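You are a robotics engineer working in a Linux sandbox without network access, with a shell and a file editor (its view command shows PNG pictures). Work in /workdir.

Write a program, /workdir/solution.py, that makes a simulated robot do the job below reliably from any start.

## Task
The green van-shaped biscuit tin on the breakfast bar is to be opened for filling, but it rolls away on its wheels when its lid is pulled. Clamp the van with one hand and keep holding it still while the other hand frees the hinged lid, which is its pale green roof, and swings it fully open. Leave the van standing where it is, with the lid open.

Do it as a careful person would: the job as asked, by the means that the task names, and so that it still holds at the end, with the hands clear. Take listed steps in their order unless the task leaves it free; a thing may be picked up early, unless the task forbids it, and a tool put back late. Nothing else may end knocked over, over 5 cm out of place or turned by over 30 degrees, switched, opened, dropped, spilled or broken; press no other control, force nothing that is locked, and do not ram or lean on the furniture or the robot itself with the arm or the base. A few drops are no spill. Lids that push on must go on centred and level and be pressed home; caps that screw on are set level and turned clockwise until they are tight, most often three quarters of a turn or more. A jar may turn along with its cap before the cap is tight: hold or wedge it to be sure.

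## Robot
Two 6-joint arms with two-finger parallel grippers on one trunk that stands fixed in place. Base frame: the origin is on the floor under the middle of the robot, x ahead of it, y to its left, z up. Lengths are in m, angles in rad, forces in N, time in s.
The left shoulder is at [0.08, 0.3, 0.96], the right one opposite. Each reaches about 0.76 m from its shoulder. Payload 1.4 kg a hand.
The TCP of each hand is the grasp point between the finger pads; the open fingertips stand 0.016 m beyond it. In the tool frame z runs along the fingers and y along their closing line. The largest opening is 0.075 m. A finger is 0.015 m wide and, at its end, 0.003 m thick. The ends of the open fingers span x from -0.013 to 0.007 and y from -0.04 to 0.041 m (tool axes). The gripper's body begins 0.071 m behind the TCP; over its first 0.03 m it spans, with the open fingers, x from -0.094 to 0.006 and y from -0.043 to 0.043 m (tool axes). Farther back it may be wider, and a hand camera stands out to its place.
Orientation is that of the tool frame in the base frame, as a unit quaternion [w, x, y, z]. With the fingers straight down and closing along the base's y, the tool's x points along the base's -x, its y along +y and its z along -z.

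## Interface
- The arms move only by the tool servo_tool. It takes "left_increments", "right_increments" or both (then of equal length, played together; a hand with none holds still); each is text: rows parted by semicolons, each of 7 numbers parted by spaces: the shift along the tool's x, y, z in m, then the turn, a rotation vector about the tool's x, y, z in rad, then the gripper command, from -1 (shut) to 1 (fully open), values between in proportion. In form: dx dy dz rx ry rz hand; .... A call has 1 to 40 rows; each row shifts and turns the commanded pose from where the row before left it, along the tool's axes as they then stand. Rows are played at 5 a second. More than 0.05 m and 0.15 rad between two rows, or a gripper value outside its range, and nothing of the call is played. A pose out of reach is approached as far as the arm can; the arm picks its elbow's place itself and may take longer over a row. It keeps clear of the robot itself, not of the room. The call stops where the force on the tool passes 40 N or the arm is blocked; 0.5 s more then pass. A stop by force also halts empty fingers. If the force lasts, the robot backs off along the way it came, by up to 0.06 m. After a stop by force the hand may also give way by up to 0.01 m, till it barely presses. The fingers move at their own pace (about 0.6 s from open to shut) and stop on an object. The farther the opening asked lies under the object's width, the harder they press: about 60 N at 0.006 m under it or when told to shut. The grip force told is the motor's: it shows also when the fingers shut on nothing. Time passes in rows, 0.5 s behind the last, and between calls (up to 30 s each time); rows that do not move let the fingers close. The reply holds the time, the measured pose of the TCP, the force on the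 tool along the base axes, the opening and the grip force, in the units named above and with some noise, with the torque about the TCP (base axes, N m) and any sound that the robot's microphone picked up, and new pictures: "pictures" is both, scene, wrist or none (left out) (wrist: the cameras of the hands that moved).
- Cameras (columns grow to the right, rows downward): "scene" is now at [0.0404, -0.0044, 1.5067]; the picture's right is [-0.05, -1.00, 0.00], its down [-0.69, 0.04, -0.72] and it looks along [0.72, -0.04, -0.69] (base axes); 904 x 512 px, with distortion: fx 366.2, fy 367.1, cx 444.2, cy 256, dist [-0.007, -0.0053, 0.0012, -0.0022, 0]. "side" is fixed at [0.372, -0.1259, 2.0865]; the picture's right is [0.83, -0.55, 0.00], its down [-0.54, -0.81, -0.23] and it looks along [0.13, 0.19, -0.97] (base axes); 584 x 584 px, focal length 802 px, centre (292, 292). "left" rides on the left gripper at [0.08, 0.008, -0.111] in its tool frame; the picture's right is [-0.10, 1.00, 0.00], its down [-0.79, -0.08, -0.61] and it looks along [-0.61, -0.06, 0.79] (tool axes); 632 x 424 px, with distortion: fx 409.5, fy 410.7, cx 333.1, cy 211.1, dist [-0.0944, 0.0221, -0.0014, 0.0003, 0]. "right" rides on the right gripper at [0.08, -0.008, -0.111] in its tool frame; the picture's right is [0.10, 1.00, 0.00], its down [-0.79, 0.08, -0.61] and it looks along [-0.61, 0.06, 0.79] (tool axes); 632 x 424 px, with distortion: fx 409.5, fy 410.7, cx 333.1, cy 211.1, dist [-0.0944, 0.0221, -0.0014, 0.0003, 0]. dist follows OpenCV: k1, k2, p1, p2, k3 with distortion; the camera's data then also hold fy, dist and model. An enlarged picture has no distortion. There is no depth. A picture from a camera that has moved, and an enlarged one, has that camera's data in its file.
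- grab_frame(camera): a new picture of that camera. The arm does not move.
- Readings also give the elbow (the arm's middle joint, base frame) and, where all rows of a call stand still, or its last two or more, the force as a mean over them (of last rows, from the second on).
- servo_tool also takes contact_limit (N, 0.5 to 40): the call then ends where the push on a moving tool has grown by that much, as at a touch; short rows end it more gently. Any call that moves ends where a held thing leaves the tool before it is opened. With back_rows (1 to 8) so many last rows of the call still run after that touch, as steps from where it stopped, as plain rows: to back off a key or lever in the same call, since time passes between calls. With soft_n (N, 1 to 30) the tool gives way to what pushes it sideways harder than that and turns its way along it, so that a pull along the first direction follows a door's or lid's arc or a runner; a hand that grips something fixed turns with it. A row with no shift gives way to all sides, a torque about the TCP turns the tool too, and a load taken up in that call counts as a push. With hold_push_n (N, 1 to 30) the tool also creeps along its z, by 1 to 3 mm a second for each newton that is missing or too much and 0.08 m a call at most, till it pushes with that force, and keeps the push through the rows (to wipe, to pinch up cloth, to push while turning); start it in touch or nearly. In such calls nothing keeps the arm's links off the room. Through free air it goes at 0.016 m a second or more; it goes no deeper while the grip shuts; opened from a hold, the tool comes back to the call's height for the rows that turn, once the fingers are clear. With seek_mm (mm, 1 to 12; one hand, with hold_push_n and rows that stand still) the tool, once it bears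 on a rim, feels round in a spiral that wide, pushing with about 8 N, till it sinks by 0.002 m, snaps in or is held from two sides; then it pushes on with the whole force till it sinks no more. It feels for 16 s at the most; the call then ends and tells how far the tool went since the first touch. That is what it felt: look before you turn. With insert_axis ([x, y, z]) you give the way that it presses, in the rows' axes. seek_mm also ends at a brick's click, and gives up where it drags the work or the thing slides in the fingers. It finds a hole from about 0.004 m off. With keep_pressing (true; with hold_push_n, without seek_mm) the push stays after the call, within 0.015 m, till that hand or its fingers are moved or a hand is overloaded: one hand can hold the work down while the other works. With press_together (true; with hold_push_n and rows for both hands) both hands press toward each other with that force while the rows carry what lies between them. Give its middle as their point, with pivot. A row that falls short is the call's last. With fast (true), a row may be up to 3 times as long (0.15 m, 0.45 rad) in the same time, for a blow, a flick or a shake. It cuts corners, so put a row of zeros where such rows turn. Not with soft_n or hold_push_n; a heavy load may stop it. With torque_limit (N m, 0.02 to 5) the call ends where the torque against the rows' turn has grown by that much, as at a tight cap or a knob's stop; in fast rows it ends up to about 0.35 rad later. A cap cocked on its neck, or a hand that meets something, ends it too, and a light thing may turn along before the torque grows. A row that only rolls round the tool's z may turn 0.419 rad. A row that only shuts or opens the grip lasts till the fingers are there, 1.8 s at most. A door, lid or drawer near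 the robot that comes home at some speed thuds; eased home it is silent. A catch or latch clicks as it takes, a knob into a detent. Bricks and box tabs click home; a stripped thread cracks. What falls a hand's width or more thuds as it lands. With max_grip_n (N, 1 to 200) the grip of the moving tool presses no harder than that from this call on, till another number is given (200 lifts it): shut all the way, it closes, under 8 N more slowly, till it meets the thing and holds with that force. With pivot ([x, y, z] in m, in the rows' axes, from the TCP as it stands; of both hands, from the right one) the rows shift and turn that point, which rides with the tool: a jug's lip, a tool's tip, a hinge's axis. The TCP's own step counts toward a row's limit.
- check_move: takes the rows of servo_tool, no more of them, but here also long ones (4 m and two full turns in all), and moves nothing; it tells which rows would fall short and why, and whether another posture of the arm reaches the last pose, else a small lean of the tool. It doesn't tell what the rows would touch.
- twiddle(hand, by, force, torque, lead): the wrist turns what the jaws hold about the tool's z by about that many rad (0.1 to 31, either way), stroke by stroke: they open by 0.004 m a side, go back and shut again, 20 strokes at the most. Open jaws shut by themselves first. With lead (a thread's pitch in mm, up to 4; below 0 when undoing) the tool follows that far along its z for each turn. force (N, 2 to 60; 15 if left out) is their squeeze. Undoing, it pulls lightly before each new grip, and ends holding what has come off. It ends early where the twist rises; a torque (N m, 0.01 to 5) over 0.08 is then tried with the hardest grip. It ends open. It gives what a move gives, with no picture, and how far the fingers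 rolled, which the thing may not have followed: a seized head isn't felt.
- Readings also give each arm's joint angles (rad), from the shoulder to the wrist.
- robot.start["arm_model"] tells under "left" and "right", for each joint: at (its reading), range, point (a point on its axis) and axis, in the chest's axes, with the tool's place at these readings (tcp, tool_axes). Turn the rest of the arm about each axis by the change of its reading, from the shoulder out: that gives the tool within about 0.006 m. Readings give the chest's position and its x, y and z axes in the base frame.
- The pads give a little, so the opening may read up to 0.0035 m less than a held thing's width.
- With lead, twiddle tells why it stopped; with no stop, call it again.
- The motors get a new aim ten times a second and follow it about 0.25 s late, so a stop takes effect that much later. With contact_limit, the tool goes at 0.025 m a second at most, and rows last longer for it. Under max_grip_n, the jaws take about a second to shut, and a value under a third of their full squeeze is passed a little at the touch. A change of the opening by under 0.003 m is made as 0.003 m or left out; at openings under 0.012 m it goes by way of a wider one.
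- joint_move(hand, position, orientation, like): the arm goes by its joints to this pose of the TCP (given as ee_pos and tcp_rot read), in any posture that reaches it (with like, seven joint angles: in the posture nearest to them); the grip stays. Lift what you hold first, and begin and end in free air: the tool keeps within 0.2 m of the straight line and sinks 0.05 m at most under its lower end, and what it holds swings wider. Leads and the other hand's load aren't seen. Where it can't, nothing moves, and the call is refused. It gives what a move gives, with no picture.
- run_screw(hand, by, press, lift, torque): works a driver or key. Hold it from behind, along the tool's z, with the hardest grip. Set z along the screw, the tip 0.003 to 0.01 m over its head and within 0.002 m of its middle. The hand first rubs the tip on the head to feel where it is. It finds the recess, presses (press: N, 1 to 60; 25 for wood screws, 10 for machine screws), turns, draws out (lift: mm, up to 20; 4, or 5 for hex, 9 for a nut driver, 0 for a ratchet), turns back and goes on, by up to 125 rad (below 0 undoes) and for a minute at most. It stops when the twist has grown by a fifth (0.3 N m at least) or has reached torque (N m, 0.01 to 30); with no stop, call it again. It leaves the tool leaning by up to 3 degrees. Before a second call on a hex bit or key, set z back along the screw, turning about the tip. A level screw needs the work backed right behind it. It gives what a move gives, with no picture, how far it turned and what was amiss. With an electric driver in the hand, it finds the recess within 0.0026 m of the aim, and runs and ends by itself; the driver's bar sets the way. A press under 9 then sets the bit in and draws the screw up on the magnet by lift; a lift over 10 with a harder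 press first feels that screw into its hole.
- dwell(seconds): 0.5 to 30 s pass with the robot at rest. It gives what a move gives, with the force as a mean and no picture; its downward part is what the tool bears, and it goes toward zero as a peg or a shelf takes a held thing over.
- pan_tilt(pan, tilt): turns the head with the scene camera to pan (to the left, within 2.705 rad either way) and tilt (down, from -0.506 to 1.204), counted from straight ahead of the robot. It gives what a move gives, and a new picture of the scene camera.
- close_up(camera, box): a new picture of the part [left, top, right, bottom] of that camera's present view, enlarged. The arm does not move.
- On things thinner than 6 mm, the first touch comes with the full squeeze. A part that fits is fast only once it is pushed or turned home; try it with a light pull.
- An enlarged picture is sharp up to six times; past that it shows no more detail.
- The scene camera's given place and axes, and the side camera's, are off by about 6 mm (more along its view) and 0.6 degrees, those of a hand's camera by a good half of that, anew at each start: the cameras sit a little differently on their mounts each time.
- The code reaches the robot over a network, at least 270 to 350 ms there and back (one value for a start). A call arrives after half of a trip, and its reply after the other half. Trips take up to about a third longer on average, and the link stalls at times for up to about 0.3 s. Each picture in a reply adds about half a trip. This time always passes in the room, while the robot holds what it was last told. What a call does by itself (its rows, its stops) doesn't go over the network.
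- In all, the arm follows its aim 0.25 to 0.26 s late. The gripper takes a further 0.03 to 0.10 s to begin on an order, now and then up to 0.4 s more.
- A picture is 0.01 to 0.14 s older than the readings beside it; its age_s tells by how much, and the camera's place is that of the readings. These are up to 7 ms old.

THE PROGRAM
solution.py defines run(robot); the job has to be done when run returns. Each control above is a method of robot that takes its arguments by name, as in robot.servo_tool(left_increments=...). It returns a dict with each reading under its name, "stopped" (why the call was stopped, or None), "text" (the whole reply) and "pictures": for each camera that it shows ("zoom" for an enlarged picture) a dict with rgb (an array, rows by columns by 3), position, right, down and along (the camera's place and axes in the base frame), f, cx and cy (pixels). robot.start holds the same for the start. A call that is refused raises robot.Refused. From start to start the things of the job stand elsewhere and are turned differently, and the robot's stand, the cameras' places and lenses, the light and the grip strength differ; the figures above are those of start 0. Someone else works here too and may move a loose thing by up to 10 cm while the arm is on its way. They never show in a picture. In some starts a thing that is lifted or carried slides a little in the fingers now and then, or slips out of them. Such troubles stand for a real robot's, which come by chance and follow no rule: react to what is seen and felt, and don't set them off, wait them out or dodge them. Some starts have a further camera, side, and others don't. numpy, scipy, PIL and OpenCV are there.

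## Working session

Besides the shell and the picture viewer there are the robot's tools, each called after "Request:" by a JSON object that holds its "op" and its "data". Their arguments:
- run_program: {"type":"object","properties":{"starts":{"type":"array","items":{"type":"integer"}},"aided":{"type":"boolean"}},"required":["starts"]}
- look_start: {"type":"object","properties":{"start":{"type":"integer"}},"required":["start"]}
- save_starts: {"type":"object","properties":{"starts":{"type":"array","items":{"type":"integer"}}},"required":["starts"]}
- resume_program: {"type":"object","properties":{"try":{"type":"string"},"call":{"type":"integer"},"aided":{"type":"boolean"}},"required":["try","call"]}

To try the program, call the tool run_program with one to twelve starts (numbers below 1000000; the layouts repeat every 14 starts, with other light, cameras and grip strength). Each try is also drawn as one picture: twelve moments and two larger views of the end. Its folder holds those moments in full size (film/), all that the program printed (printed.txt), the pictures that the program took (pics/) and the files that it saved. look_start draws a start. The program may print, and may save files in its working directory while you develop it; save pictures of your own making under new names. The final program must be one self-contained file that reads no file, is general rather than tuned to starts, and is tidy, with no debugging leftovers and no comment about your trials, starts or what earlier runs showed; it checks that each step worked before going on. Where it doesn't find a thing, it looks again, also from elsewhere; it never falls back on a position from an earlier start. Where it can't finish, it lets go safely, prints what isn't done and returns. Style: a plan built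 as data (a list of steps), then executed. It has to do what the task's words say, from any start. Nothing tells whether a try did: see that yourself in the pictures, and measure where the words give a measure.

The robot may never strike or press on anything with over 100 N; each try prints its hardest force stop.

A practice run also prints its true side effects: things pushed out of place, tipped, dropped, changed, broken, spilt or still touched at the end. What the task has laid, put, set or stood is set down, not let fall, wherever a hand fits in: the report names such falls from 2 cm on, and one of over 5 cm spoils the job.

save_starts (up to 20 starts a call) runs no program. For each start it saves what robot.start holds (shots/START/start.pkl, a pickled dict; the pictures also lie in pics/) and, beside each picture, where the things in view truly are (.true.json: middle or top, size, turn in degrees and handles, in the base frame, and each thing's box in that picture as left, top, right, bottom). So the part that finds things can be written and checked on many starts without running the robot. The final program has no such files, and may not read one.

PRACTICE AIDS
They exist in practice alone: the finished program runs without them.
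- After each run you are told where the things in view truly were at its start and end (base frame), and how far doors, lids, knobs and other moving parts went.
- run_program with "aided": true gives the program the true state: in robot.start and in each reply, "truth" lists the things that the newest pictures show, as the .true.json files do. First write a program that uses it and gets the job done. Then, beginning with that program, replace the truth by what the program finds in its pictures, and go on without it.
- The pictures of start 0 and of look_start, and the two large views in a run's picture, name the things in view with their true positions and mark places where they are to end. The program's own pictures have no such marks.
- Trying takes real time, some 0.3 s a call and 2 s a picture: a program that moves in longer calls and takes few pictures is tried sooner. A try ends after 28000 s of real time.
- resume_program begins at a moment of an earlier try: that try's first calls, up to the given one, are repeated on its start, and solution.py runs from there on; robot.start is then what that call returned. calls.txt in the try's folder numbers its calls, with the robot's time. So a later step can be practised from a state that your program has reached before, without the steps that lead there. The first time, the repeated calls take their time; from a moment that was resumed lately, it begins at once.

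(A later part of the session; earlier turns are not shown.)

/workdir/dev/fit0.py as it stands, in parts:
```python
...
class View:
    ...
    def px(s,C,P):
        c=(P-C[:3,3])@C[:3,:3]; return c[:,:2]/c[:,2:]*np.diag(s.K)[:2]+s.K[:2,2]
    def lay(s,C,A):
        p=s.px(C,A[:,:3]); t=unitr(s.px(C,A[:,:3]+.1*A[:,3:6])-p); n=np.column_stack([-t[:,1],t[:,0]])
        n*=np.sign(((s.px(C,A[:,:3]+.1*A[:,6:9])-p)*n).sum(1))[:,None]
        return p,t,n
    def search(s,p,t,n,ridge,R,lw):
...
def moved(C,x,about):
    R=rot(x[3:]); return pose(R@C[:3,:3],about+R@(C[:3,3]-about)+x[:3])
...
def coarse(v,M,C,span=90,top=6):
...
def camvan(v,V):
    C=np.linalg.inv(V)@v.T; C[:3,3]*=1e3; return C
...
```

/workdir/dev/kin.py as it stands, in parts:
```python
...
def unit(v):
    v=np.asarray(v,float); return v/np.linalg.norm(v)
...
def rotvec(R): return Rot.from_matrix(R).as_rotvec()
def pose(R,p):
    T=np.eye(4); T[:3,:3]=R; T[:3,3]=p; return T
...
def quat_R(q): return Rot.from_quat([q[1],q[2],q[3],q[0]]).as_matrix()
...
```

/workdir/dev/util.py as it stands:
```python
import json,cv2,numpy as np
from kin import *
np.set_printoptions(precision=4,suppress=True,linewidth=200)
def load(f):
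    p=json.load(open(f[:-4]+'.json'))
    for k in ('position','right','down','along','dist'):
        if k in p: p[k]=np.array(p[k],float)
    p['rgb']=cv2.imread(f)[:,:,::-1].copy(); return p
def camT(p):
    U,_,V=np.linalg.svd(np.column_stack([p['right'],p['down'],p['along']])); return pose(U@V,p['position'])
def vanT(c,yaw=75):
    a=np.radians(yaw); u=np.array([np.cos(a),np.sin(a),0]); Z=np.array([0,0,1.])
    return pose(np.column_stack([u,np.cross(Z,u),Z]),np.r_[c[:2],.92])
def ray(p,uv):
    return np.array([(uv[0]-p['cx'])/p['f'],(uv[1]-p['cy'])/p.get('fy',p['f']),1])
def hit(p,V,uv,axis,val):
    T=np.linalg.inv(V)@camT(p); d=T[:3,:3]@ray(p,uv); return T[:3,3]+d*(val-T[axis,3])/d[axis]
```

View /workdir/pics/m.png

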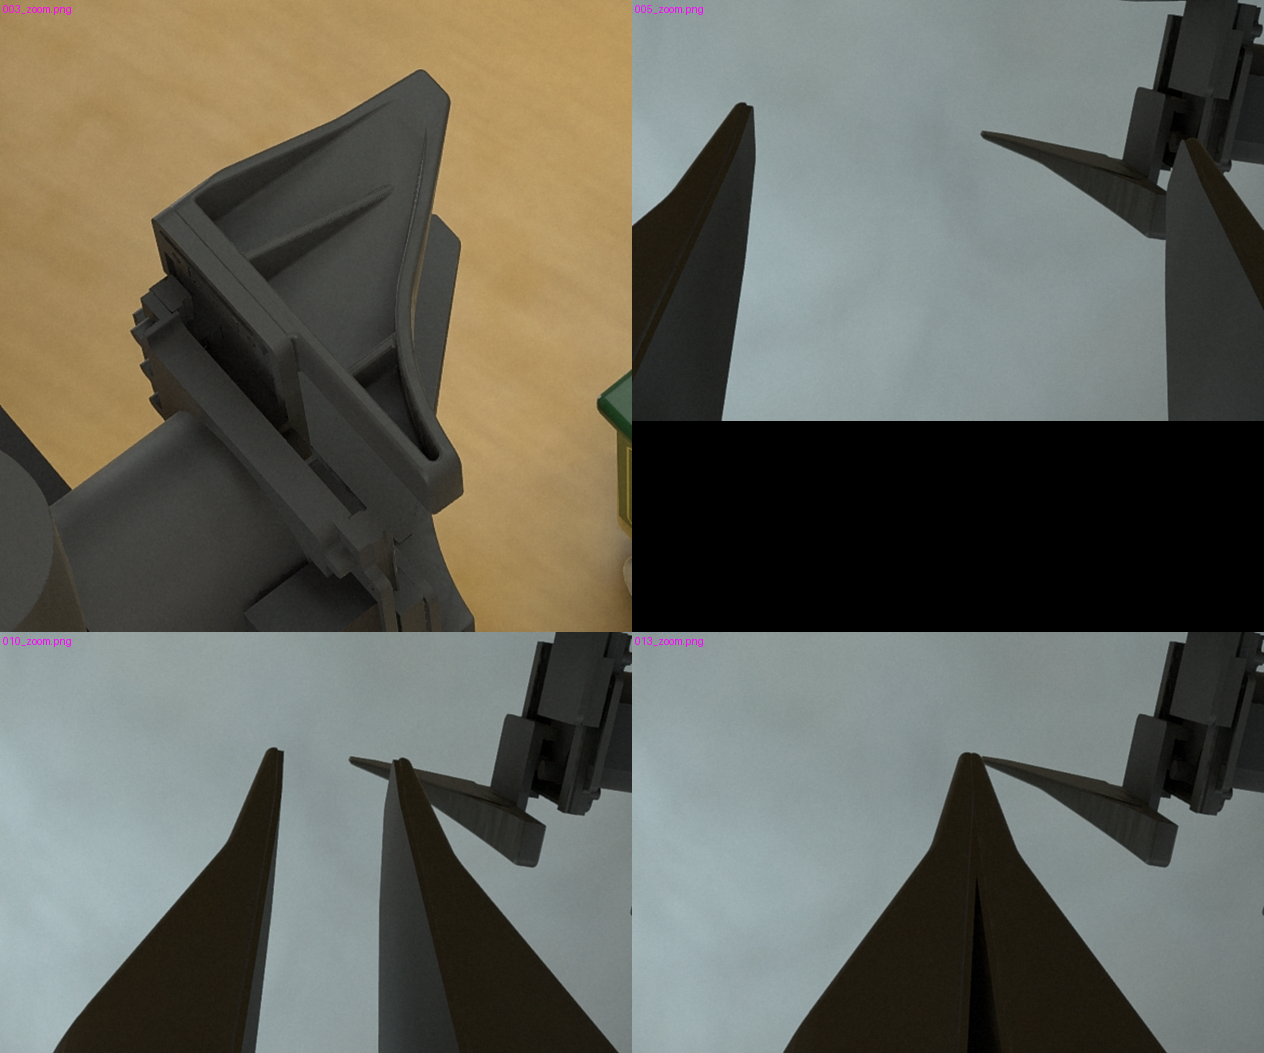

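```bash
cd /workdir/dev; cat > f1.py <<'E'
from util import *
import pickle
d=pickle.load(open('../shots/3/start.pkl','rb'))
for h in ('left','right'):
    Ts=[]
    for s in range(14):
        d=pickle.load(open(f'../shots/{s}/start.pkl','rb'))
        Ts.append(np.linalg.inv(pose(quat_R(d[h+'_tcp_rot']),d[h+'_ee_pos']))@camT(d['pictures'][h]))
    print(h,np.mean(Ts,0),np.std(Ts,0).max(),[d['pictures'][h][k] for k in('f','cx','cy')])
E=np.mean(Ts,0)
P={k:load(f'../runs/006_start3/pics/{f}_zoom.png') for k,f in ((74.9,'005'),(38,'008'),(19,'010'),(0,'013'))}
def tri(obs):
    A=np.zeros((3,3));b=np.zeros(3)
    for op,side,uv in obs:
        r=unit(E[:3,:3]@ray(P[op],uv)); o=E[:3,3]*1e3-[0,side*op/2,0]; M=np.eye(3)-np.outer(r,r); A+=M;b+=M@o
    return np.linalg.solve(A,b)
print('tip L',tri([(74.9,-1,(120,106)),(19,-1,(283,119))]))
print('tip R',tri([(74.9,1,(553,141)),(19,1,(394,129))]))
print('knee L',tri([(74.9,-1,(35,198)),(19,-1,(229,213))]), tri([(0,-1,(301,216)),(19,-1,(229,213))]))
def onplane(op,side,uv,y0):
    r=E[:3,:3]@ray(P[op],uv); o=E[:3,3]*1e3-[0,side*op/2,0]; return o+r*(y0-o[1])/r[1]
from PIL import Image
for op in (74.9,19):
    im=P[op]['rgb'].astype(float); im=np.clip((im/255)**.5*255*1.2,0,255).astype(np.uint8); Image.fromarray(im).save(f'/tmp/f{op}.png')
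p=load('../runs/006_start3/pics/004_right.png'); K=np.array([[p['f'],0,p['cx']],[0,p['fy'],p['cy']],[0,0,1]])
im=cv2.undistort(p['rgb'],K,p['dist']); im=np.clip((im/255)**.5*255*1.3,0,255).astype(np.uint8)
im=cv2.resize(im,None,fx=2,fy=2,interpolation=cv2.INTER_CUBIC)
Image.fromarray(im[200:]).save('/workdir/pics/m.png'); print(K,P[19]['f'],P[19]['cx'],P[19]['cy'])
E
python3 f1.py
```

```text
left [[-0.0978 -0.7869 -0.6093  0.0804]
 [ 0.9952 -0.0772 -0.0601  0.008 ]
 [ 0.0002 -0.6122  0.7907 -0.1105]
 [ 0.      0.      0.      1.    ]] 0.0012136362634179172 [409.5, 333.1, 211.1]
right [[ 0.0972 -0.7868 -0.6095  0.0804]
 [ 0.9953  0.0771  0.0591 -0.0078]
 [ 0.0005 -0.6124  0.7906 -0.1105]
 [ 0.      0.      0.      1.    ]] 0.0011439943637684689 [409.5, 333.1, 211.1]
tip L [ 1.0619  4.4002 19.907 ]
tip R [ 2.0225  4.5507 18.4516]
knee L [ 1.8423 -2.8087 -8.7255] [  9.7562  -2.3668 -18.7035]
[[409.5   0.  333.1]
 [  0.  410.7 211.1]
 [  0.    0.    1. ]] 876.8 311.7 219.2
```

View /workdir/pics/m.png

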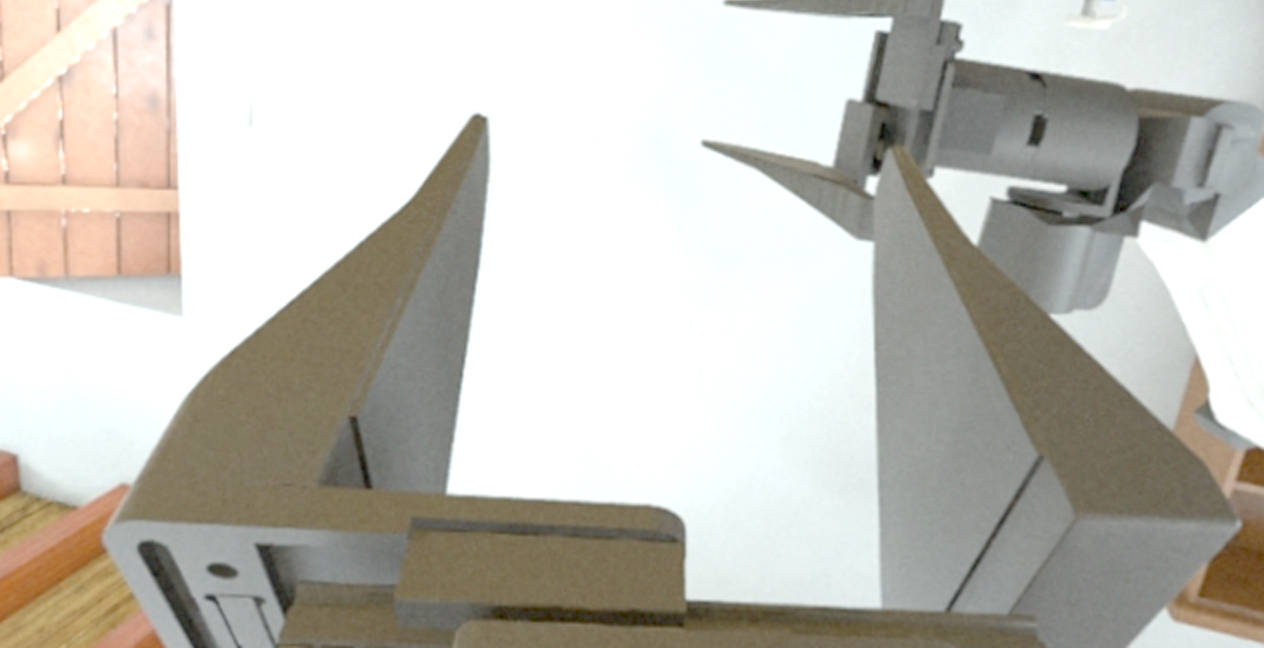

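Request:
{"op": "save_starts", "data": {"starts": [14,15,16,17,18,19,20,21,22,23,24,25,26,27,28,29,30,31,32,33]}}

```text
shots/14: start.pkl, pics/000_scene.true.json, pics/000_right.true.json, pics/000_left.true.json, pics/000_side.true.json
shots/15: start.pkl, pics/000_scene.true.json, pics/000_right.true.json, pics/000_left.true.json, pics/000_side.true.json
shots/16: start.pkl, pics/000_scene.true.json, pics/000_right.true.json, pics/000_left.true.json, pics/000_side.true.json
shots/17: start.pkl, pics/000_scene.true.json, pics/000_right.true.json, pics/000_left.true.json, pics/000_side.true.json
shots/18: start.pkl, pics/000_scene.true.json, pics/000_right.true.json, pics/000_left.true.json, pics/000_side.true.json
shots/19: start.pkl, pics/000_scene.true.json, pics/000_right.true.json, pics/000_left.true.json, pics/000_side.true.json
shots/20: start.pkl, pics/000_scene.true.json, pics/000_right.true.json, pics/000_left.true.json, pics/000_side.true.json
shots/21: start.pkl, pics/000_scene.true.json, pics/000_right.true.json, pics/000_left.true.json, pics/000_side.true.json
shots/22: start.pkl, pics/000_scene.true.json, pics/000_right.true.json, pics/000_left.true.json, pics/000_side.true.json
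shots/23: start.pkl, pics/000_scene.true.json, pics/000_right.true.json, pics/000_left.true.json, pics/000_side.true.json
shots/24: start.pkl, pics/000_scene.true.json, pics/000_right.true.json, pics/000_left.true.json, pics/000_side.true.json
shots/25: start.pkl, pics/000_scene.true.json, pics/000_right.true.json, pics/000_left.true.json, pics/000_side.true.json
shots/26: start.pkl, pics/000_scene.true.json, pics/000_right.true.json, pics/000_left.true.json, pics/000_side.true.json
shots/27: start.pkl, pics/000_scene.true.json, pics/000_right.true.json, pics/000_left.true.json, pics/000_side.true.json
shots/28: start.pkl, pics/000_scene.true.json, pics/000_right.true.json, pics/000_left.true.json, pics/000_side.true.json
shots/29: start.pkl, pics/000_scene.true.json, pics/000_right.true.json, pics/000_left.true.json, pics/000_side.true.json
shots/30: start.pkl, pics/000_scene.true.json, pics/000_right.true.json, pics/000_left.true.json, pics/000_side.true.json
shots/31: start.pkl, pics/000_scene.true.json, pics/000_right.true.json, pics/000_left.true.json, pics/000_side.true.json
shots/32: start.pkl, pics/000_scene.true.json, pics/000_right.true.json, pics/000_left.true.json, pics/000_side.true.json
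shots/33: start.pkl, pics/000_scene.true.json, pics/000_right.true.json, pics/000_left.true.json, pics/000_side.true.json
```

```bash
cd /workdir/dev; cat > f2.py <<'E'
from util import *
p=load('../runs/006_start3/pics/004_right.png')
E=np.array([[ 0.0972,-0.7868,-0.6095,80.4],[0.9953,0.0771,0.0591,-7.8-4.5],[0.0005,-0.6124,0.7906,-110.5]])
def r(uv): return E[:,:3]@ray(p,((uv[0]+.5)/2-.5,(uv[1]+200.5)/2-.5))
def on(uv,y): d=r(uv); return E[:,3]+d*(y-E[1,3])/d[1]
for n,L,R in (('tip',(487,118),(890,146)),('pad',(352,416),(1042,456)),('base',(320,485),(1073,517)),('tip-x',(489,150),(876,195)),('mid-x',(478,270),(874,290)),('low-x',(447,493),(884,603))):
    print(n,on(L,-37.5),on(R,37.5))
def atx(uv,x): d=r(uv); return E[:,3]+d*(x-E[0,3])/d[0]
for n,L,R in (('tipo',(474,117),(901,148)),('knee',(412,203),(975,247)),('sh',(205,378),(1203,458)),('ob',(108,528),(1238,522))):
    print(n,[(atx(L,x),atx(R,x)) for x in (2,)])
E
python3 f2.py; for s in $(seq 14 33); do python3 -c "
import json,pickle
t=json.load(open('../shots/$s/pics/000_scene.true.json'))['things'][0]; print($s,t['centre'],t.get('yaw'),list(pickle.load(open('../shots/$s/start.pkl','rb'))['pictures']))"; done
```

```text
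tip [  1.3419 -37.5     18.9272] [ 1.9063 37.5    20.1233]
pad [ 11.702  -37.5    -57.1363] [  7.2947  37.5    -53.3003]
base [ 13.0804 -37.5    -66.1007] [  8.0631  37.5    -61.4768]
tip-x [ -5.9657 -37.5     19.5512] [-9.0139 37.5    19.486 ]
mid-x [-22.5405 -37.5      4.2998] [-21.5038  37.5      5.7139]
low-x [-43.0982 -37.5    -29.1873] [-51.1506  37.5    -40.1173]
tipo [(array([  2.    , -39.6086,  17.8172]), array([ 2.    , 39.4643, 19.5832]))]
knee [(array([  2.    , -44.1567,  -8.8305]), array([ 2.    , 45.0411, -8.8919]))]
sh [(array([  2.    , -59.2993, -45.457 ]), array([  2.    ,  62.2058, -47.9318]))]
ob [(array([  2.    , -60.1709, -64.9424]), array([  2.    ,  61.6597, -56.7622]))]
14 [0.571, 0.016, 0.977] 75.0 ['scene', 'right', 'left', 'side']
15 [0.549, -0.048, 0.977] 75.0 ['scene', 'right', 'left', 'side']
16 [0.571, -0.044, 0.977] 75.0 ['scene', 'right', 'left', 'side']
17 [0.504, 0.002, 0.977] 75.0 ['scene', 'right', 'left', 'side']
18 [0.621, 0.017, 0.977] 75.0 ['scene', 'right', 'left', 'side']
19 [0.482, -0.048, 0.977] 75.0 ['scene', 'right', 'left', 'side']
20 [0.621, -0.02, 0.977] 75.0 ['scene', 'right', 'left', 'side']
21 [0.631, 0.002, 0.977] 75.0 ['scene', 'right', 'left', 'side']
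22 [0.571, -0.032, 0.977] 75.0 ['scene', 'right', 'left', 'side']
23 [0.571, -0.049, 0.977] 75.0 ['scene', 'right', 'left', 'side']
24 [0.553, 0.002, 0.977] 75.0 ['scene', 'right', 'left', 'side']
25 [0.547, 0.002, 0.977] 75.0 ['scene', 'right', 'left', 'side']
26 [0.621, -0.073, 0.977] 75.0 ['scene', 'right', 'left', 'side']
27 [0.578, 0.002, 0.977] 75.0 ['scene', 'right', 'left', 'side']
28 [0.571, 0.016, 0.977] 75.0 ['scene', 'right', 'left', 'side']
29 [0.549, -0.048, 0.977] 75.0 ['scene', 'right', 'left', 'side']
30 [0.571, -0.044, 0.977] 75.0 ['scene', 'right', 'left', 'side']
31 [0.504, 0.002, 0.977] 75.0 ['scene', 'right', 'left', 'side']
32 [0.621, 0.017, 0.977] 75.0 ['scene', 'right', 'left', 'side']
33 [0.482, -0.048, 0.977] 75.0 ['scene', 'right', 'left', 'side']
```

```bash
cd /workdir/dev; cat > f3.py <<'E'
from fit0 import *
import pickle
from PIL import Image
# finger outline, y measured from the inner face
F=np.array([[8,24,-52],[5,6.5,-12],[3.5,2.5,16],[3.5,0,16.5],[-6,0,16.5],[-22,0,2],[-45,0,-33.]])
SEG=[(0,1,12),(1,2,12),(2,3,3),(4,5,8),(5,6,10)]
def fm(F,op=75):
    out=[]
    for s in (-1,1):
        G=F.copy(); G[:,1]=s*(G[:,1]+op/2)
        for a,b,n in SEG:
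            P=G[a]+(G[b]-G[a])*np.linspace(*((.12,.88) if n>3 else (.3,.7)),n)[:,None]
            br=[0,s,0] if b<=2 else ([0,0,1] if b==3 else [0,-s,0])
            out.append(np.column_stack([P,np.tile(unit(G[b]-G[a]),(n,1)),np.tile(br,(n,1)),np.zeros(n)]))
    return np.vstack(out)
V=[]
for s in range(34):
    d=pickle.load(open(f'../shots/{s}/start.pkl','rb'))
    for h in ('left','right'):
        v=View(d['pictures'][h]); v.h_=h; v.s=s; v.op=d[h+'_width']*1e3
        v.C0=np.linalg.inv(pose(quat_R(d[h+'_tcp_rot']),d[h+'_ee_pos']))@v.T; v.C0[:3,3]*=1e3; V.append(v)
for h in ('left','right'):
    m=np.mean([v.C0 for v in V if v.h_==h],0); U,_,W=np.linalg.svd(m[:3,:3]); m[:3,:3]=U@W; print(h,m, rotvec(m[:3,:3]))
    for v in V:
        if v.h_==h: v.C0=m; v.C=m.copy()
def jac(v,A,p,n): return np.column_stack([((v.px(moved(v.C,np.eye(6)[i]*e,v.C[:3,3]),A[:,:3])-p)*n).sum(1)/e for i,e in enumerate([.01]*3+[1e-4]*3)])
sig=np.array([3.5]*3+[.005]*3)
def x0(v): return np.r_[v.C0[:3,3]-v.C[:3,3],rotvec(v.C0[:3,:3]@v.C[:3,:3].T)]
for outer in range(3):
  A=fm(F)
  for v in V:
    v.C=v.C0.copy()
    for R in (45,30,15,8,5):
        p,t,n=v.lay(v.C,A); off,wt,ins=v.search(p,t,n,A[:,9],R,1); J=jac(v,A,p,n); x=np.zeros(6); Pr=np.diag(sig**-2.)
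        for it in range(6):
            w=wt/(1+((off-J@x)/(R/4))**2); x=np.linalg.solve(J.T@(J*w[:,None])+Pr,J.T@(w*off)+Pr@x0(v))
        v.C=moved(v.C,x,v.C[:3,3])
  for R in (10,6,4,3,3):
    A=fm(F); nF=F.size; N=nF+6*len(V); Js=[];os=[];ws=[]
    for i,v in enumerate(V):
        p,t,n=v.lay(v.C,A); off,wt,ins=v.search(p,t,n,A[:,9],R,1); J=np.zeros((len(p),N)); J[:,nF+6*i:nF+6*i+6]=jac(v,A,p,n)
        for j in range(nF):
            G=F.copy(); G.flat[j]+=.01; J[:,j]=((v.px(v.C,fm(G)[:,:3])-p)*n).sum(1)/.01
        Js.append(J);os.append(off);ws.append(wt); v.score=(wt*(abs(off)<1)).sum()
    J=np.vstack(Js);off=np.concatenate(os);wt=np.concatenate(ws)
    sF=np.ones(F.shape)*1.0; sF[3:,1]=1e-3
    Pr=np.diag(np.r_[sF.ravel(),np.tile(sig,len(V))]**-2.); xp=np.r_[np.zeros(nF),np.concatenate([x0(v) for v in V])]; x=np.zeros(N)
    for it in range(6):
        w=4*wt/(1+((off-J@x)/max(.5,R/4))**2); x=np.linalg.solve(J.T@(J*w[:,None])+Pr,J.T@(w*off)+Pr@xp)
    F=F+x[:nF].reshape(F.shape)
    for i,v in enumerate(V): v.C=moved(v.C,x[nF+6*i:nF+6*i+6],v.C[:3,3])
  print(F.round(1),np.mean([v.score for v in V]),len(A))
D=np.array([-x0(v) for v in V]); print(D.mean(0),D.std(0),np.abs(D).max(0)); print(sorted(round(float(v.score)) for v in V))
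for v in V[:8]: print(v.s,v.h_,-x0(v))
print(np.median(np.abs(off-J@x)))
ims=[]
for v in V[6:8]:
    im=cv2.resize(np.clip((v.rgb/255)**.6*300,0,255).astype(np.uint8),None,fx=2,fy=2,interpolation=cv2.INTER_CUBIC)
    for q in v.px(v.C,fm(F)[:,:3]): cv2.circle(im,tuple(np.round(((q+.5)*2-.5)*16).astype(int)),24,(255,0,255),-1,cv2.LINE_AA,4)
    ims.append(im[270:760])
Image.fromarray(np.vstack(ims)).save('/workdir/pics/m.png')
E
python3 f3.py
```

```text
left [[  -0.0978   -0.787    -0.6092   80.4453]
 [   0.9952   -0.0773   -0.06      7.9047]
 [   0.0001   -0.6121    0.7908 -110.5475]
 [   0.        0.        0.        1.    ]] [-0.4963 -0.5476  1.6019]
right [[   0.0974   -0.787    -0.6092   80.4059]
 [   0.9952    0.0773    0.0592   -7.8083]
 [   0.0004   -0.6121    0.7908 -110.5127]
 [   0.        0.        0.        1.    ]] [-0.5331 -0.4842  1.4154]
[[ 11.9  18.3 -54.2]
 [  8.7   5.6 -15. ]
 [  6.4   2.5  13.4]
 [  9.7   0.    8.7]
 [ -5.3  -0.   16.1]
 [-17.9  -0.    2. ]
 [-41.5   0.  -35.3]] 88.47699 90
[[ 12.1  18.3 -54.2]
 [  8.8   5.6 -15.1]
 [  6.6   2.5  12.9]
 [  9.9   0.    8.7]
 [ -5.1  -0.   15.9]
 [-17.6  -0.    1.9]
 [-41.2   0.  -35.4]] 88.45026 90
[[ 12.1  18.2 -54.2]
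 [  8.8   5.6 -15.2]
 [  6.6   2.5  12.9]
 [  9.9   0.    8.7]
 [ -5.1  -0.   15.9]
 [-17.6  -0.    1.9]
 [-41.2   0.  -35.3]] 88.450935 90
[ 0.0058  0.0275 -0.0012 -0.0018  0.     -0.0002] [2.7543 2.0583 3.5223 0.0059 0.0035 0.0033] [6.8235 7.11   8.8904 0.0124 0.008  0.0079]
[82, 83, 83, 84, 84, 84, 84, 85, 85, 85, 85, 85, 85, 86, 87, 87, 87, 88, 88, 88, 88, 89, 89, 89, 89, 89, 89, 89, 89, 90, 90, 90, 90, 90, 90, 90, 90, 90, 90, 90, 90, 90, 90, 90, 90, 90, 90, 90, 90, 90, 90, 90, 90, 90, 90, 90, 90, 90, 90, 90, 90, 90, 90, 90, 90, 90, 90, 90]
0 left [ 2.5227  0.8704 -1.6777 -0.0083  0.0016  0.0039]
0 right [-3.4378  2.0278  5.7345  0.0041 -0.0047 -0.0012]
1 left [ 1.5521  1.4571 -3.0685 -0.0084 -0.0038 -0.0004]
1 right [-2.5491  0.3849  2.7986  0.      0.002  -0.0032]
2 left [-5.6367 -7.11    2.4943 -0.0025 -0.005   0.0027]
2 right [ 0.7052 -1.9561  1.1687  0.0053  0.0015 -0.0079]
3 left [ 0.6319 -1.2553  0.2402 -0.0121 -0.0012  0.0025]
3 right [ 4.4727 -3.4984 -4.5762  0.0062 -0.0021  0.0015]
0.07697372578600181
```

View /workdir/pics/m.png

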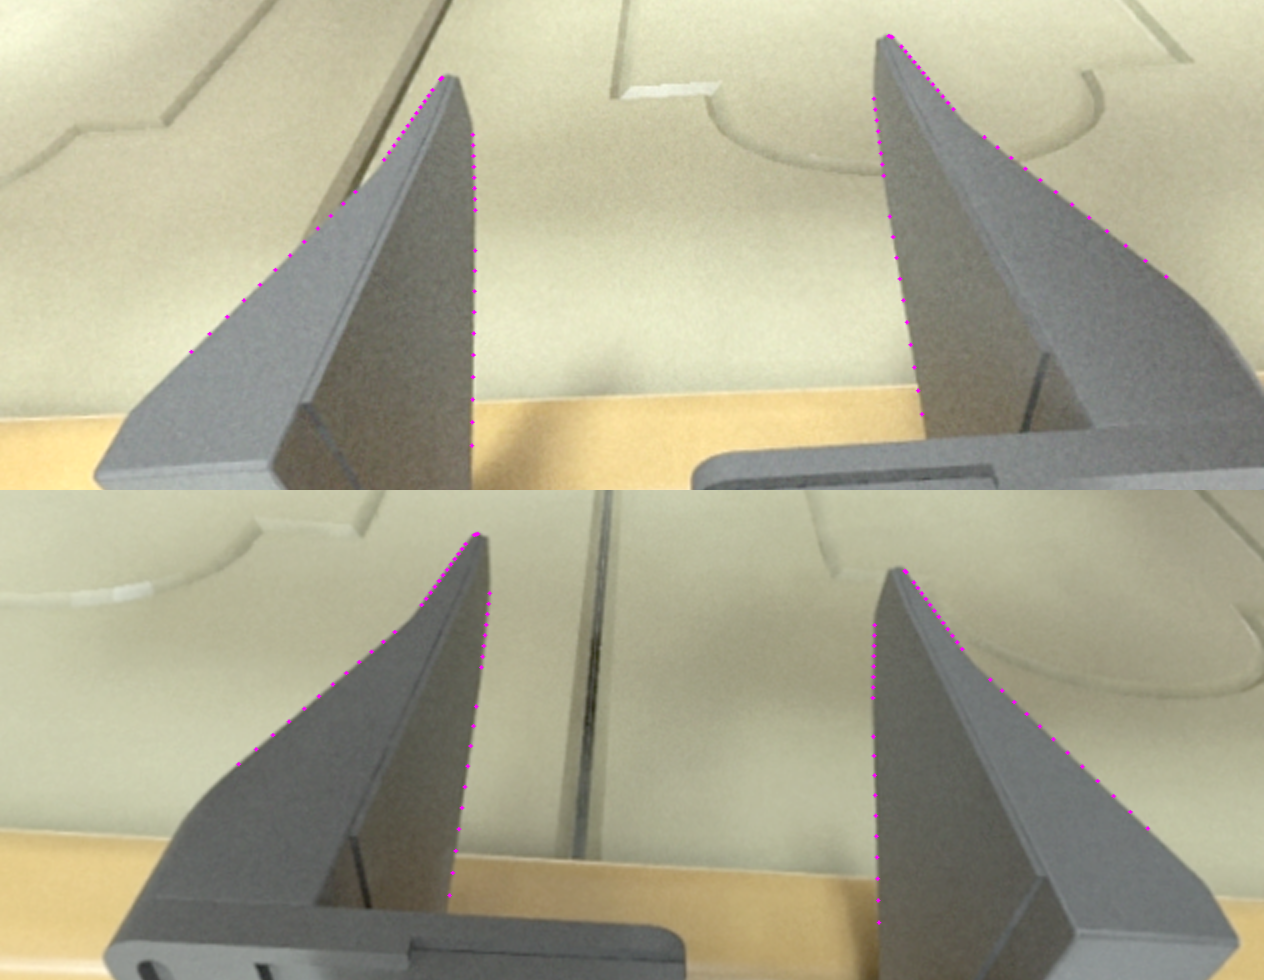

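```bash
cd /workdir/dev; cat > g2.py <<'E'
from fit0 import *
import pickle
M=pickle.load(open('M.pkl','rb'))
def fitv(f,c):
    p=load(f); v=View(p); C0=camvan(v,vanT(c))
    C,i=max((refine(v,M,C,sig=(30,.01)) for C in coarse(v,M,C0)),key=lambda r:r[1]['score']); return p,C
p1,C1=fitv('../runs/002_start5/pics/001_zoom.png',(.482,-.048))
p2,C2=fitv('../runs/002_start5/pics/002_zoom.png',(.482,-.048))
def on(p,C,uv,ax,val):
    d=C[:3,:3]@ray(p,uv); return (C[:3,3]+d*(val-C[ax,3])/d[ax]).round(1)
for y in (44,47): print([on(p1,C1,uv,1,y) for uv in ((338,377),(486,434),(549,415),(617,440),(654,481))])
print('far fender',[on(p1,C1,uv,1,-46) for uv in ((617,243),(681,264))])
print('lamp',[on(p2,C2,uv,2,56.5) for uv in ((228,510),(252,522),(240,545),(214,533),(98,427),(120,441),(110,463),(84,449))])
print('bonnet side',[on(p2,C2,uv,2,54) for uv in ((119,432),(185,322),(240,495),(303,390))])
E
python3 g2.py
cat > vision.py <<'E'
import cv2
import numpy as np
from scipy.spatial.transform import Rotation

MM = 1e-3
EX, EY, EZ = np.eye(3)


# ---------------------------------------------------------------- geometry

def unit(v):
    v = np.asarray(v, float)
    return v / np.maximum(np.linalg.norm(v, axis=-1, keepdims=True), 1e-12)


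def rot(vector):
    return Rotation.from_rotvec(vector).as_matrix()


def rotvec(matrix):
    return Rotation.from_matrix(matrix).as_rotvec()


def pose(turn, place):
    out = np.eye(4)
    out[:3, :3], out[:3, 3] = turn, place
    return out


def axes(z, x):
    """The rotation with this z axis and its x axis as near to x as it can be."""
    z = unit(z)
    x = unit(np.asarray(x, float) - z * np.dot(x, z))
    return np.column_stack([x, np.cross(z, x), z])


def shifted(frame, by):
    return pose(frame[:3, :3], frame[:3, 3] + by)


def nudged(frame, step, about=None):
    """The frame, shifted by step[:3] and turned by step[3:] about a point (its own origin)."""
    about = frame[:3, 3] if about is None else about
    turn = rot(step[3:])
    return pose(turn @ frame[:3, :3], about + turn @ (frame[:3, 3] - about) + step[:3])


def gap(a, b, about=None):
    """The step that nudges frame a onto frame b."""
    about = a[:3, 3] if about is None else about
    turn = b[:3, :3] @ a[:3, :3].T
    return np.r_[b[:3, 3] - about - turn @ (a[:3, 3] - about), rotvec(turn)]


def apply(frame, points):
    return np.asarray(points) @ frame[:3, :3].T + frame[:3, 3]


# ---------------------------------------------------------------- shapes
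# The van's frame: origin on the bar under its middle, x to its rear, z up.
# A mark is a point on a visible edge: place, direction, brighter side, and 1 for a thin line.

LID = np.array([[-35.1, -42.1, 97.1], [103.1, 42.1, 105.1]]) * MM
BODY = np.array([[-29.3, -39.2, 18.0], [99.3, 39.2, 96.5]]) * MM
BONNET = np.array([[-100.8, -27.0, 20.0], [-25.0, 27.0, 66.3]]) * MM
ROOF_PANEL = np.array([[-22.8, 33.3, 105.1], [92.8, 33.3, 105.1],
                       [92.8, -33.3, 105.1], [-22.8, -33.3, 105.1]]) * MM
HINGE = np.array([101.4, 0.0, 98.0]) * MM
VAN_MIDDLE = np.array([0.0, 0.0, 60.0]) * MM
FULLY_OPEN = np.radians(110)


def lid_frame(angle):
    """Takes points of the shut lid to where they are at this opening angle."""
    turn = rot(EY * angle)
    return pose(turn, HINGE - turn @ HINGE)


def edge_marks(a, b, bright, count, line=0, trim=0.1):
    points = a + (b - a) * np.linspace(trim, 1 - trim, count)[:, None]
    return np.column_stack([points, np.tile(np.r_[unit(b - a), bright, line], (count, 1))])


def patch_marks(corners, counts, line=0, trim=0.1):
    """Marks round a pale rectangle, or along a rectangle drawn as a line."""
    ends = zip(corners, np.roll(corners, -1, axis=0), counts * 2)
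    return np.vstack([edge_marks(a, b, unit(corners.mean(0) - (a + b) / 2), n, line, trim)
                      for a, b, n in ends])


def disc_marks(centre, radius, face, outward, count):
    angle = np.linspace(0, 2 * np.pi, count, endpoint=False)[:, None]
    spoke = np.cos(angle) * np.cross(face, EZ) + np.sin(angle) * EZ
    return np.column_stack([centre + radius * spoke, np.cross(face, spoke),
                            outward * spoke, np.zeros(count)])


def outline_marks(box, radius, counts, eye):
    """Marks on the outline of a dark box with rounded edges, as seen from eye."""
    low, high = box[0] + radius, box[1] - radius
    marks = []
    for k in range(3):
        i, j = (k + 1) % 3, (k + 2) % 3
        for si, sj in ((-1, -1), (-1, 1), (1, -1), (1, 1)):
            core = np.zeros((counts[k], 3))
            core[:, k] = np.linspace(low[k], high[k], counts[k] + 2)[1:-1]
            core[:, i] = high[i] if si > 0 else low[i]
            core[:, j] = high[j] if sj > 0 else low[j]
            along = np.tile(np.eye(3)[k], (counts[k], 1))
            out = unit(np.cross(along, eye - core))
            out *= np.sign(out[:, i] * si + out[:, j] * sj)[:, None]
            keep = (out[:, i] * si > -0.03) & (out[:, j] * sj > -0.03)
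            marks.append(np.column_stack([core + radius * out, along, out, np.zeros(counts[k])])[keep])
    return np.vstack(marks)


def crosses(eye, points, box, grow=0.0):
    """Whether the lines from eye to the points pass through the box."""
    way = points - eye
    way = np.where(np.abs(way) < 1e-9, 1e-9, way)
    a, b = (box[0] - grow - eye) / way, (box[1] + grow - eye) / way
    return np.maximum(np.minimum(a, b).max(1), 0) < np.minimum(np.maximum(a, b).min(1), 1)


def facing(marks, face, eye):
    return marks[unit(eye - marks[:, :3]) @ face > 0.2]


def carried(frame, marks):
    turn = frame[:3, :3].T
    return np.column_stack([apply(frame, marks[:, :3]), marks[:, 3:6] @ turn, marks[:, 6:9] @ turn, marks[:, 9]])


def prints():
    """The printed and plated patterns of the van's body, each with the way that it faces."""
    def front(x, y, low, high):
        return np.array([[x, y, low], [x, -y, low], [x, -y, high], [x, y, high]]) * MM

    def flank(y, a, b, low, high):
        return np.array([[a, y, low], [b, y, low], [b, y, high], [a, y, high]]) * MM

    found = [(patch_marks(front(-30.0, 32.6, 67.7, 90.5), (14, 8)), -EX),
             (patch_marks(front(-106.3, 21.8, 23.1, 66.0), (8, 8)), -EX)]
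    for side in (1, -1):
        border = patch_marks(flank(39.8 * side, -21.4, 91.0, 35.0, 88.8), (36, 20), line=1, trim=0.06)
        border = border[np.hypot(border[:, 0] - 64 * MM, border[:, 2] - 21 * MM) > 24 * MM]
        window = patch_marks(flank(39.8 * side, 55.1, 86.7, 60.5, 84.4), (6, 5), trim=0.2)
        hubs = [disc_marks(np.array([x, 48.8 * side, 21.0]) * MM, 13.5 * MM, side * EY, 1, 20)
                for x in (-70.5, 63.9)]
        found += [(marks, side * EY) for marks in [border, window] + hubs]
        found.append((disc_marks(np.array([-111.3, 30.8 * side, 56.5]) * MM, 7 * MM, -EX, -1, 12), -EX))
    return found


PRINTS = prints()


def lid_marks(eye, angle=0.0):
    frame = lid_frame(angle)
    eye = apply(np.linalg.inv(frame), eye)
    marks = np.vstack([outline_marks(LID, 3.5 * MM, (24, 14, 3), eye),
                       facing(patch_marks(ROOF_PANEL, (20, 12)), EZ, eye)])
    return carried(frame, marks)


def body_marks(eye):
    outline = outline_marks(BODY, 5.5 * MM, (12, 8, 12), eye)
    marks = np.vstack([outline[outline[:, 2] > 50 * MM]] + [facing(m, face, eye) for m, face in PRINTS])
    hidden = crosses(eye, marks[:, :3], BODY, -3 * MM) | crosses(eye, marks[:, :3], BONNET, -2 * MM)
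    return marks[~hidden]


def van_marks(eye):
    """The marks of the shut van that show from eye."""
    lid, body = lid_marks(eye), body_marks(eye)
    beyond = eye + 3 * (lid[:, :3] - eye)
    on_outline = lid[:, 2] < LID[1, 2] - 1e-5
    return np.vstack([lid[~(on_outline & crosses(eye, beyond, BODY, MM))],
                      body[~crosses(eye, body[:, :3], LID)]])


# One finger's outline in the tool frame, y counted outward from its pad.
FINGER_EDGES = np.array([[[12.1, 18.2, -54.2], [8.8, 5.6, -15.2]], [[8.8, 5.6, -15.2], [6.6, 2.5, 12.9]],
                         [[-5.1, 0, 15.9], [-17.6, 0, 1.9]], [[-17.6, 0, 1.9], [-41.2, 0, -35.3]]]) * MM
FINGER_HULL = np.array([[6.6, 0, 14], [6.6, 3, 14], [-5, 0, 16], [13, 0, -65],
                        [13, 24, -65], [12, 20, -52], [-60, 0, -65]]) * MM


def finger_points(points, side, width):
    return (points + EY * width / 2) * [1, side, 1]


def finger_marks(width):
    return np.vstack([edge_marks(*finger_points(edge, side, width), EY * side * outward, 12, trim=0.12)
                      for side in (-1, 1) for edge, outward in zip(FINGER_EDGES, (1, 1, -1, -1))])


# ---------------------------------------------------------------- pictures

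class Picture:
    """A picture without distortion, to which shapes are fitted by their edges."""

    def __init__(self, shot):
        self.lens = np.array([[shot['f'], 0, shot['cx']], [0, shot.get('fy', shot['f']), shot['cy']], [0, 0, 1.0]])
        self.rgb = np.ascontiguousarray(shot['rgb'], np.uint8)
        if shot.get('dist') is not None:
            self.rgb = cv2.undistort(self.rgb, self.lens, np.asarray(shot['dist'], float))
        self.camera = pose(axes(shot['along'], shot['right']), shot['position'])
        # Green paint and fingers are dark in red light; nearly all else is bright in it.
        self.light = cv2.GaussianBlur(np.sqrt(self.rgb[:, :, 0].astype(np.float32) + 6), (0, 0), 0.8)
        self.size = np.array(self.light.shape[::-1])
        self.free = np.ones(self.light.shape, np.uint8)

    def pixels(self, camera, points):
        seen = (np.atleast_2d(points) - camera[:3, 3]) @ camera[:3, :3]
        return seen[:, :2] / np.maximum(seen[:, 2:], 0.005) * np.diag(self.lens)[:2] + self.lens[:2, 2]

    def rays(self, pixels):
        pixels = np.atleast_2d(pixels)
        return unit(np.column_stack([pixels, np.ones(len(pixels))]) @ np.linalg.inv(self.lens).T)

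    def hide_fingers(self, mount, width):
        for side in (-1, 1):
            corners = self.pixels(mount, finger_points(FINGER_HULL, side, width))
            cv2.fillConvexPoly(self.free, cv2.convexHull(np.round(corners).astype(np.int32)), 0)
        self.free = cv2.erode(self.free, np.ones((9, 9), np.uint8))

    def lay(self, camera, marks):
        """Where marks fall, and the unit normals there, toward their brighter side."""
        at = self.pixels(camera, marks[:, :3])
        normal = unit(self.pixels(camera, marks[:, :3] + 1e-4 * marks[:, 3:6]) - at)[:, ::-1] * [-1, 1]
        bright = self.pixels(camera, marks[:, :3] + 1e-4 * marks[:, 6:9]) - at
        return at, normal * np.where((bright * normal).sum(1) < 0, -1, 1)[:, None]

    def in_view(self, at):
        cell = np.clip(np.round(at), 0, self.size - 1).astype(int)
        return (at > 4).all(1) & (at < self.size - 5).all(1) & (self.free[cell[:, 1], cell[:, 0]] > 0)

    def edges_near(self, at, normal, is_line, reach, line_px):
        """For each mark, the distance along its normal to the best edge, and how clear that is."""
        steps = np.arange(-reach - 4, reach + 4.01, 0.5)
        profile = 0
        for aside in (-2, 0, 2):
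            probe = (at + aside * normal[:, ::-1] * [-1, 1])[:, None] + steps[None, :, None] * normal[:, None]
            profile = profile + cv2.remap(self.light, probe.astype(np.float32), None, cv2.INTER_LINEAR,
                                          borderMode=cv2.BORDER_REPLICATE) / 3

        def moved(by):
            return profile[:, 8 + by:len(steps) - 8 + by]

        half = int(np.clip(2 * line_px + 3, 4, 8))
        ridge = 2 * moved(0) - moved(half) - moved(-half) - 0.5 * np.abs(moved(half) - moved(-half))
        answer = np.where(is_line[:, None], ridge, moved(3) - moved(-3))
        before, here, after = answer[:, :-2], answer[:, 1:-1], answer[:, 2:]
        steps = steps[9:-9]
        peak = np.where((here > before) & (here >= after), here, 0)
        best = np.arange(len(at)), (np.minimum(peak, 2.5) * np.exp(-0.7 * (steps / reach) ** 2)).argmax(1)
        bend = np.minimum(before[best] - 2 * here[best] + after[best], -1e-6)
        distance = steps[best[1]] + 0.5 * np.clip(0.5 * (before[best] - after[best]) / bend, -1, 1)
        return distance, np.clip((peak[best] - 0.25) / 0.5, 0, 1)

    def refine(self, shape, camera, prior, spread, about, reaches=(10, 7, 5, 4, 3, 3)):
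        """Moves the camera, in the shape's frame, till the shape's marks lie on edges.

        Gives the camera, the number of marks that agree, and the number in view."""
        stiffness = np.diag(np.repeat(spread, 3) ** -2.0)
        agree, count = 0.0, 0
        for reach in reaches:
            marks = shape(camera[:3, 3])
            marks = marks[self.in_view(self.pixels(camera, marks[:, :3]))]
            count = len(marks)
            if count < 10:
                return camera, 0.0, count
            at, normal = self.lay(camera, marks)
            line_px = MM * self.lens[0, 0] / np.linalg.norm(camera[:3, 3] - marks[:, :3].mean(0))
            distance, clear = self.edges_near(at, normal, marks[:, 9] > 0, reach, line_px)
            slope = np.column_stack([((self.pixels(nudged(camera, 1e-5 * e, about), marks[:, :3]) - at)
                                      * normal).sum(1) / 1e-5 for e in np.eye(6)])
            step, pull = np.zeros(6), stiffness @ gap(camera, prior, about)
            for power in (1, 1, 1, 2, 2, 2):
                weight = clear / (1 + ((distance - slope @ step) / max(0.7, reach / 4)) ** 2) ** power
                step = np.linalg.solve(slope.T @ (slope * weight[:, None]) + stiffness,
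                                       slope.T @ (weight * distance) + pull)
            camera = nudged(camera, step, about)
            agree = clear[np.abs(distance - slope @ step) < 1.5].sum()
        return camera, agree, count

    def guesses(self, shape, camera, about, span, rolls=(0,), scales=(1,), keep=5):
        """Cameras near the given one for which the shape falls roughly on edges."""
        cell, ways = 3, 16
        small = cv2.resize(self.light, None, fx=1 / cell, fy=1 / cell, interpolation=cv2.INTER_AREA)
        gx, gy = cv2.Sobel(small, cv2.CV_32F, 1, 0) / 4, cv2.Sobel(small, cv2.CV_32F, 0, 1) / 4
        free = cv2.resize(self.free, small.shape[::-1], interpolation=cv2.INTER_NEAREST)
        n = span // cell
        maps = []
        for angle in np.arange(ways) * 2 * np.pi / ways:
            c, s = np.cos(angle), np.sin(angle)
            edge = (np.clip(gx * c + gy * s - np.abs(gy * c - gx * s), 0, 1.2) * free).astype(np.float32)
            maps.append(np.pad(cv2.GaussianBlur(cv2.dilate(edge, np.ones((2, 2))), (0, 0), 0.8), 2 * n))
        away = camera[:3, 3] - about
        found = []
        for roll in rolls:
            for scale in scales:
                trial = nudged(camera, np.r_[away * (scale - 1), unit(away) * roll], about)
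                marks = shape(trial[:3, 3])
                at, normal = self.lay(trial, marks)
                way = np.round(np.arctan2(normal[:, 1], normal[:, 0]) * ways / (2 * np.pi)).astype(int)
                votes = np.zeros((2 * n + 1, 2 * n + 1), np.float32)
                for (x, y), k, line in zip(np.round((at - 1) / cell).astype(int) + n, way, marks[:, 9]):
                    if 0 <= x < small.shape[1] + 2 * n and 0 <= y < small.shape[0] + 2 * n:
                        for side in ((k, k + ways // 2) if line else (k,)):
                            votes += maps[side % ways][y:y + 2 * n + 1, x:x + 2 * n + 1] * (0.7 if line else 1)
                row, column = np.unravel_index(votes.argmax(), votes.shape)
                middle = self.pixels(trial, about)[0]
                old, new = self.rays([middle, middle + cell * np.array([column - n, row - n])])
                found.append((votes.max(), pose(trial[:3, :3] @ rot(np.cross(new, old)), trial[:3, 3])))
        return [trial for _, trial in sorted(found, key=lambda f: -f[0])[:keep]]

    def fit(self, shape, camera, spread, about, span, rolls=(0,), scales=(1,)):
        """The best of refine() from the given camera and from the guesses round it."""
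        starts = [camera] + self.guesses(shape, camera, about, span, rolls, scales)
        fits = [self.refine(shape, start, camera, spread, about) for start in starts]
        return max(fits, key=lambda f: f[1] - 0.25 * f[2])
E
cat > t1.py <<'E'
from vision import *
from util import load,vanT,quat_R
import time,pickle
CEN={0:(.571,.016),3:(.504,.002),7:(.631,.002),8:(.571,-.032),12:(.621,-.073)}
np.set_printoptions(precision=1,suppress=True,linewidth=200)
for s,c in CEN.items():
    d=pickle.load(open(f'../shots/{s}/start.pkl','rb')); mount={}
    for h in ('left','right'):
        P=Picture(d['pictures'][h]); m0=np.linalg.inv(pose(quat_R(d[h+'_tcp_rot']),d[h+'_ee_pos']))@P.camera
        m,a,n=P.refine(lambda e:finger_marks(.075),m0,m0,(.0035,.005),m0[:3,3],(45,30,15,8,5,3,3)); mount[h]=m
        print(s,h,a,n,gap(m0,m)*1e3)
    for f in ('004_left','004_right','006_left','006_right'):
        t=time.time(); P=Picture(load(f'../runs/005_start{s}/pics/{f}.png')); P.hide_fingers(mount[f[4:]],.075)
        C0=np.linalg.inv(vanT(c))@P.camera
        C,a,n=P.fit(van_marks,C0,(.02,.07),VAN_MIDDLE,100,(-.1,-.05,0,.05,.1),(.9,.95,1,1.05,1.1))
        g=gap(C0,C); print('   ',f,round(a),n,g[:3]*1e3,np.degrees(g[3:]),round(time.time()-t,2))
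E
python3 t1.py
```

```text
[array([27.7, 44. , 18.7]), array([-36.6,  44. ,  17.2]), array([-57.,  44.,  43.]), array([-84.2,  44. ,  42.8]), array([-103.4,   44. ,   26.5])]
[array([27.1, 47. , 22.7]), array([-36.8,  47. ,  21.3]), array([-57. ,  47. ,  46.9]), array([-84. ,  47. ,  46.7]), array([-103.1,   47. ,   30.4])]
far fender [array([-56.5, -46. ,  50.5]), array([-83.2, -46. ,  50.7])]
lamp [array([-97.2, -26.8,  56.5]), array([-96.2, -37.5,  56.5]), array([-106.6,  -38.1,   56.5]), array([-108.2,  -26.7,   56.5]), array([-96.8,  36. ,  56.5]), array([-96.8,  25.3,  56.5]), array([-106.7,   24. ,   56.5]), array([-107.5,   36.1,   56.5])]
bonnet side [array([-93.6,  27.8,  54. ]), array([-39.7,  28.6,  54. ]), array([-89.1, -27.8,  54. ]), array([-38.1, -27.7,  54. ])]
0 left 96.0 96 [ 2.8 -0.1 -1.3 -6.8  1.6  2.7]
0 right 96.0 96 [-2.9  1.6  5.7  2.4 -2.2 -0.8]
    004_left 161 178 [-0.8 10.5  3.3] [-0.  -0.2  2.1] 0.17
    004_right 204 208 [5.7 3.  3.9] [ 0.4  3.5 -0.4] 0.16
    006_left 88 94 [ 1.8 14.3 -2.6] [-2.   0.1  1.3] 0.15
    006_right 154 188 [4.5 2.8 8.6] [ 0.1  4.9 -0.8] 0.16
3 left 93.39757 96 [ -0.2  -0.4   0.1 -10.2  -0.4   2.8]
3 right 96.0 96 [ 4.  -4.1 -4.6  4.9 -0.7 -0.7]
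    004_left 158 175 [ 5.9 -6.5 -1.3] [ 0.4 -1.2 -1.4] 0.17
    004_right 192 196 [-8.  -5.2  7.3] [-2.4 -0.9  1. ] 0.16
    006_left 83 89 [ 8.4 -6.5 -4.7] [-0.8 -1.3 -1.8] 0.15
    006_right 177 190 [-11.1  -4.4  14.1] [-2.9  1.1  0.6] 0.16
7 left 96.0 96 [-5.4 -2.2  5.5 -5.4  0.9  3.7]
7 right 96.0 96 [ 7.5 -1.4 -2.2 -2.1  5.9  1.4]
    004_left 153 169 [-7.9 11.2  4.9] [-2.1  1.5  1.7] 0.17
    004_right 165 182 [ -4.3 -14.8   6.7] [-4.3  4.1  4. ] 0.16
    006_left 83 91 [-5.5 16.  -5. ] [-4.8  2.3  1.1] 0.15
    006_right 194 204 [ -4.8 -13.8   8.5] [-5.2  5.2  2.6] 0.16
8 left 96.0 96 [ 1.3  0.3 -2.3 -1.7 -2.1  1.3]
8 right 96.0 96 [-2.4  4.7 -2.2  1.2 -2.1 -3.1]
    004_left 167 186 [ 3.2 -9.  -2.2] [ 3.4 -3.1  0.8] 0.17
    004_right 219 225 [-3.5  4.1  9. ] [-0.5 -0.3 -0.3] 0.17
    006_left 79 87 [ 4.4 -8.  -4.6] [ 2.1 -3.5  0.3] 0.15
    006_right 106 139 [-8.2  5.3 -9.6] [-1.  -4.6 -0.1] 0.15
12 left 95.0 96 [-0.2  0.2 -1.7 -1.3 -3.4 -0.7]
12 right 95.4147 96 [ 0.7 -0.4  0.3  8.   0.3 -4.6]
    004_left 150 173 [0.2 5.3 4.3] [ 0.  -0.1 -0. ] 0.17
    004_right 163 177 [0.3 1.5 3.5] [ 2.2  3.3 -0.6] 0.16
    006_left 77 88 [ 2.5  8.8 -4.3] [-2.4  0.2 -0.7] 0.15
    006_right 158 188 [-7.9  5.8  5. ] [ 2.3  5.6 -0.9] 0.16
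```

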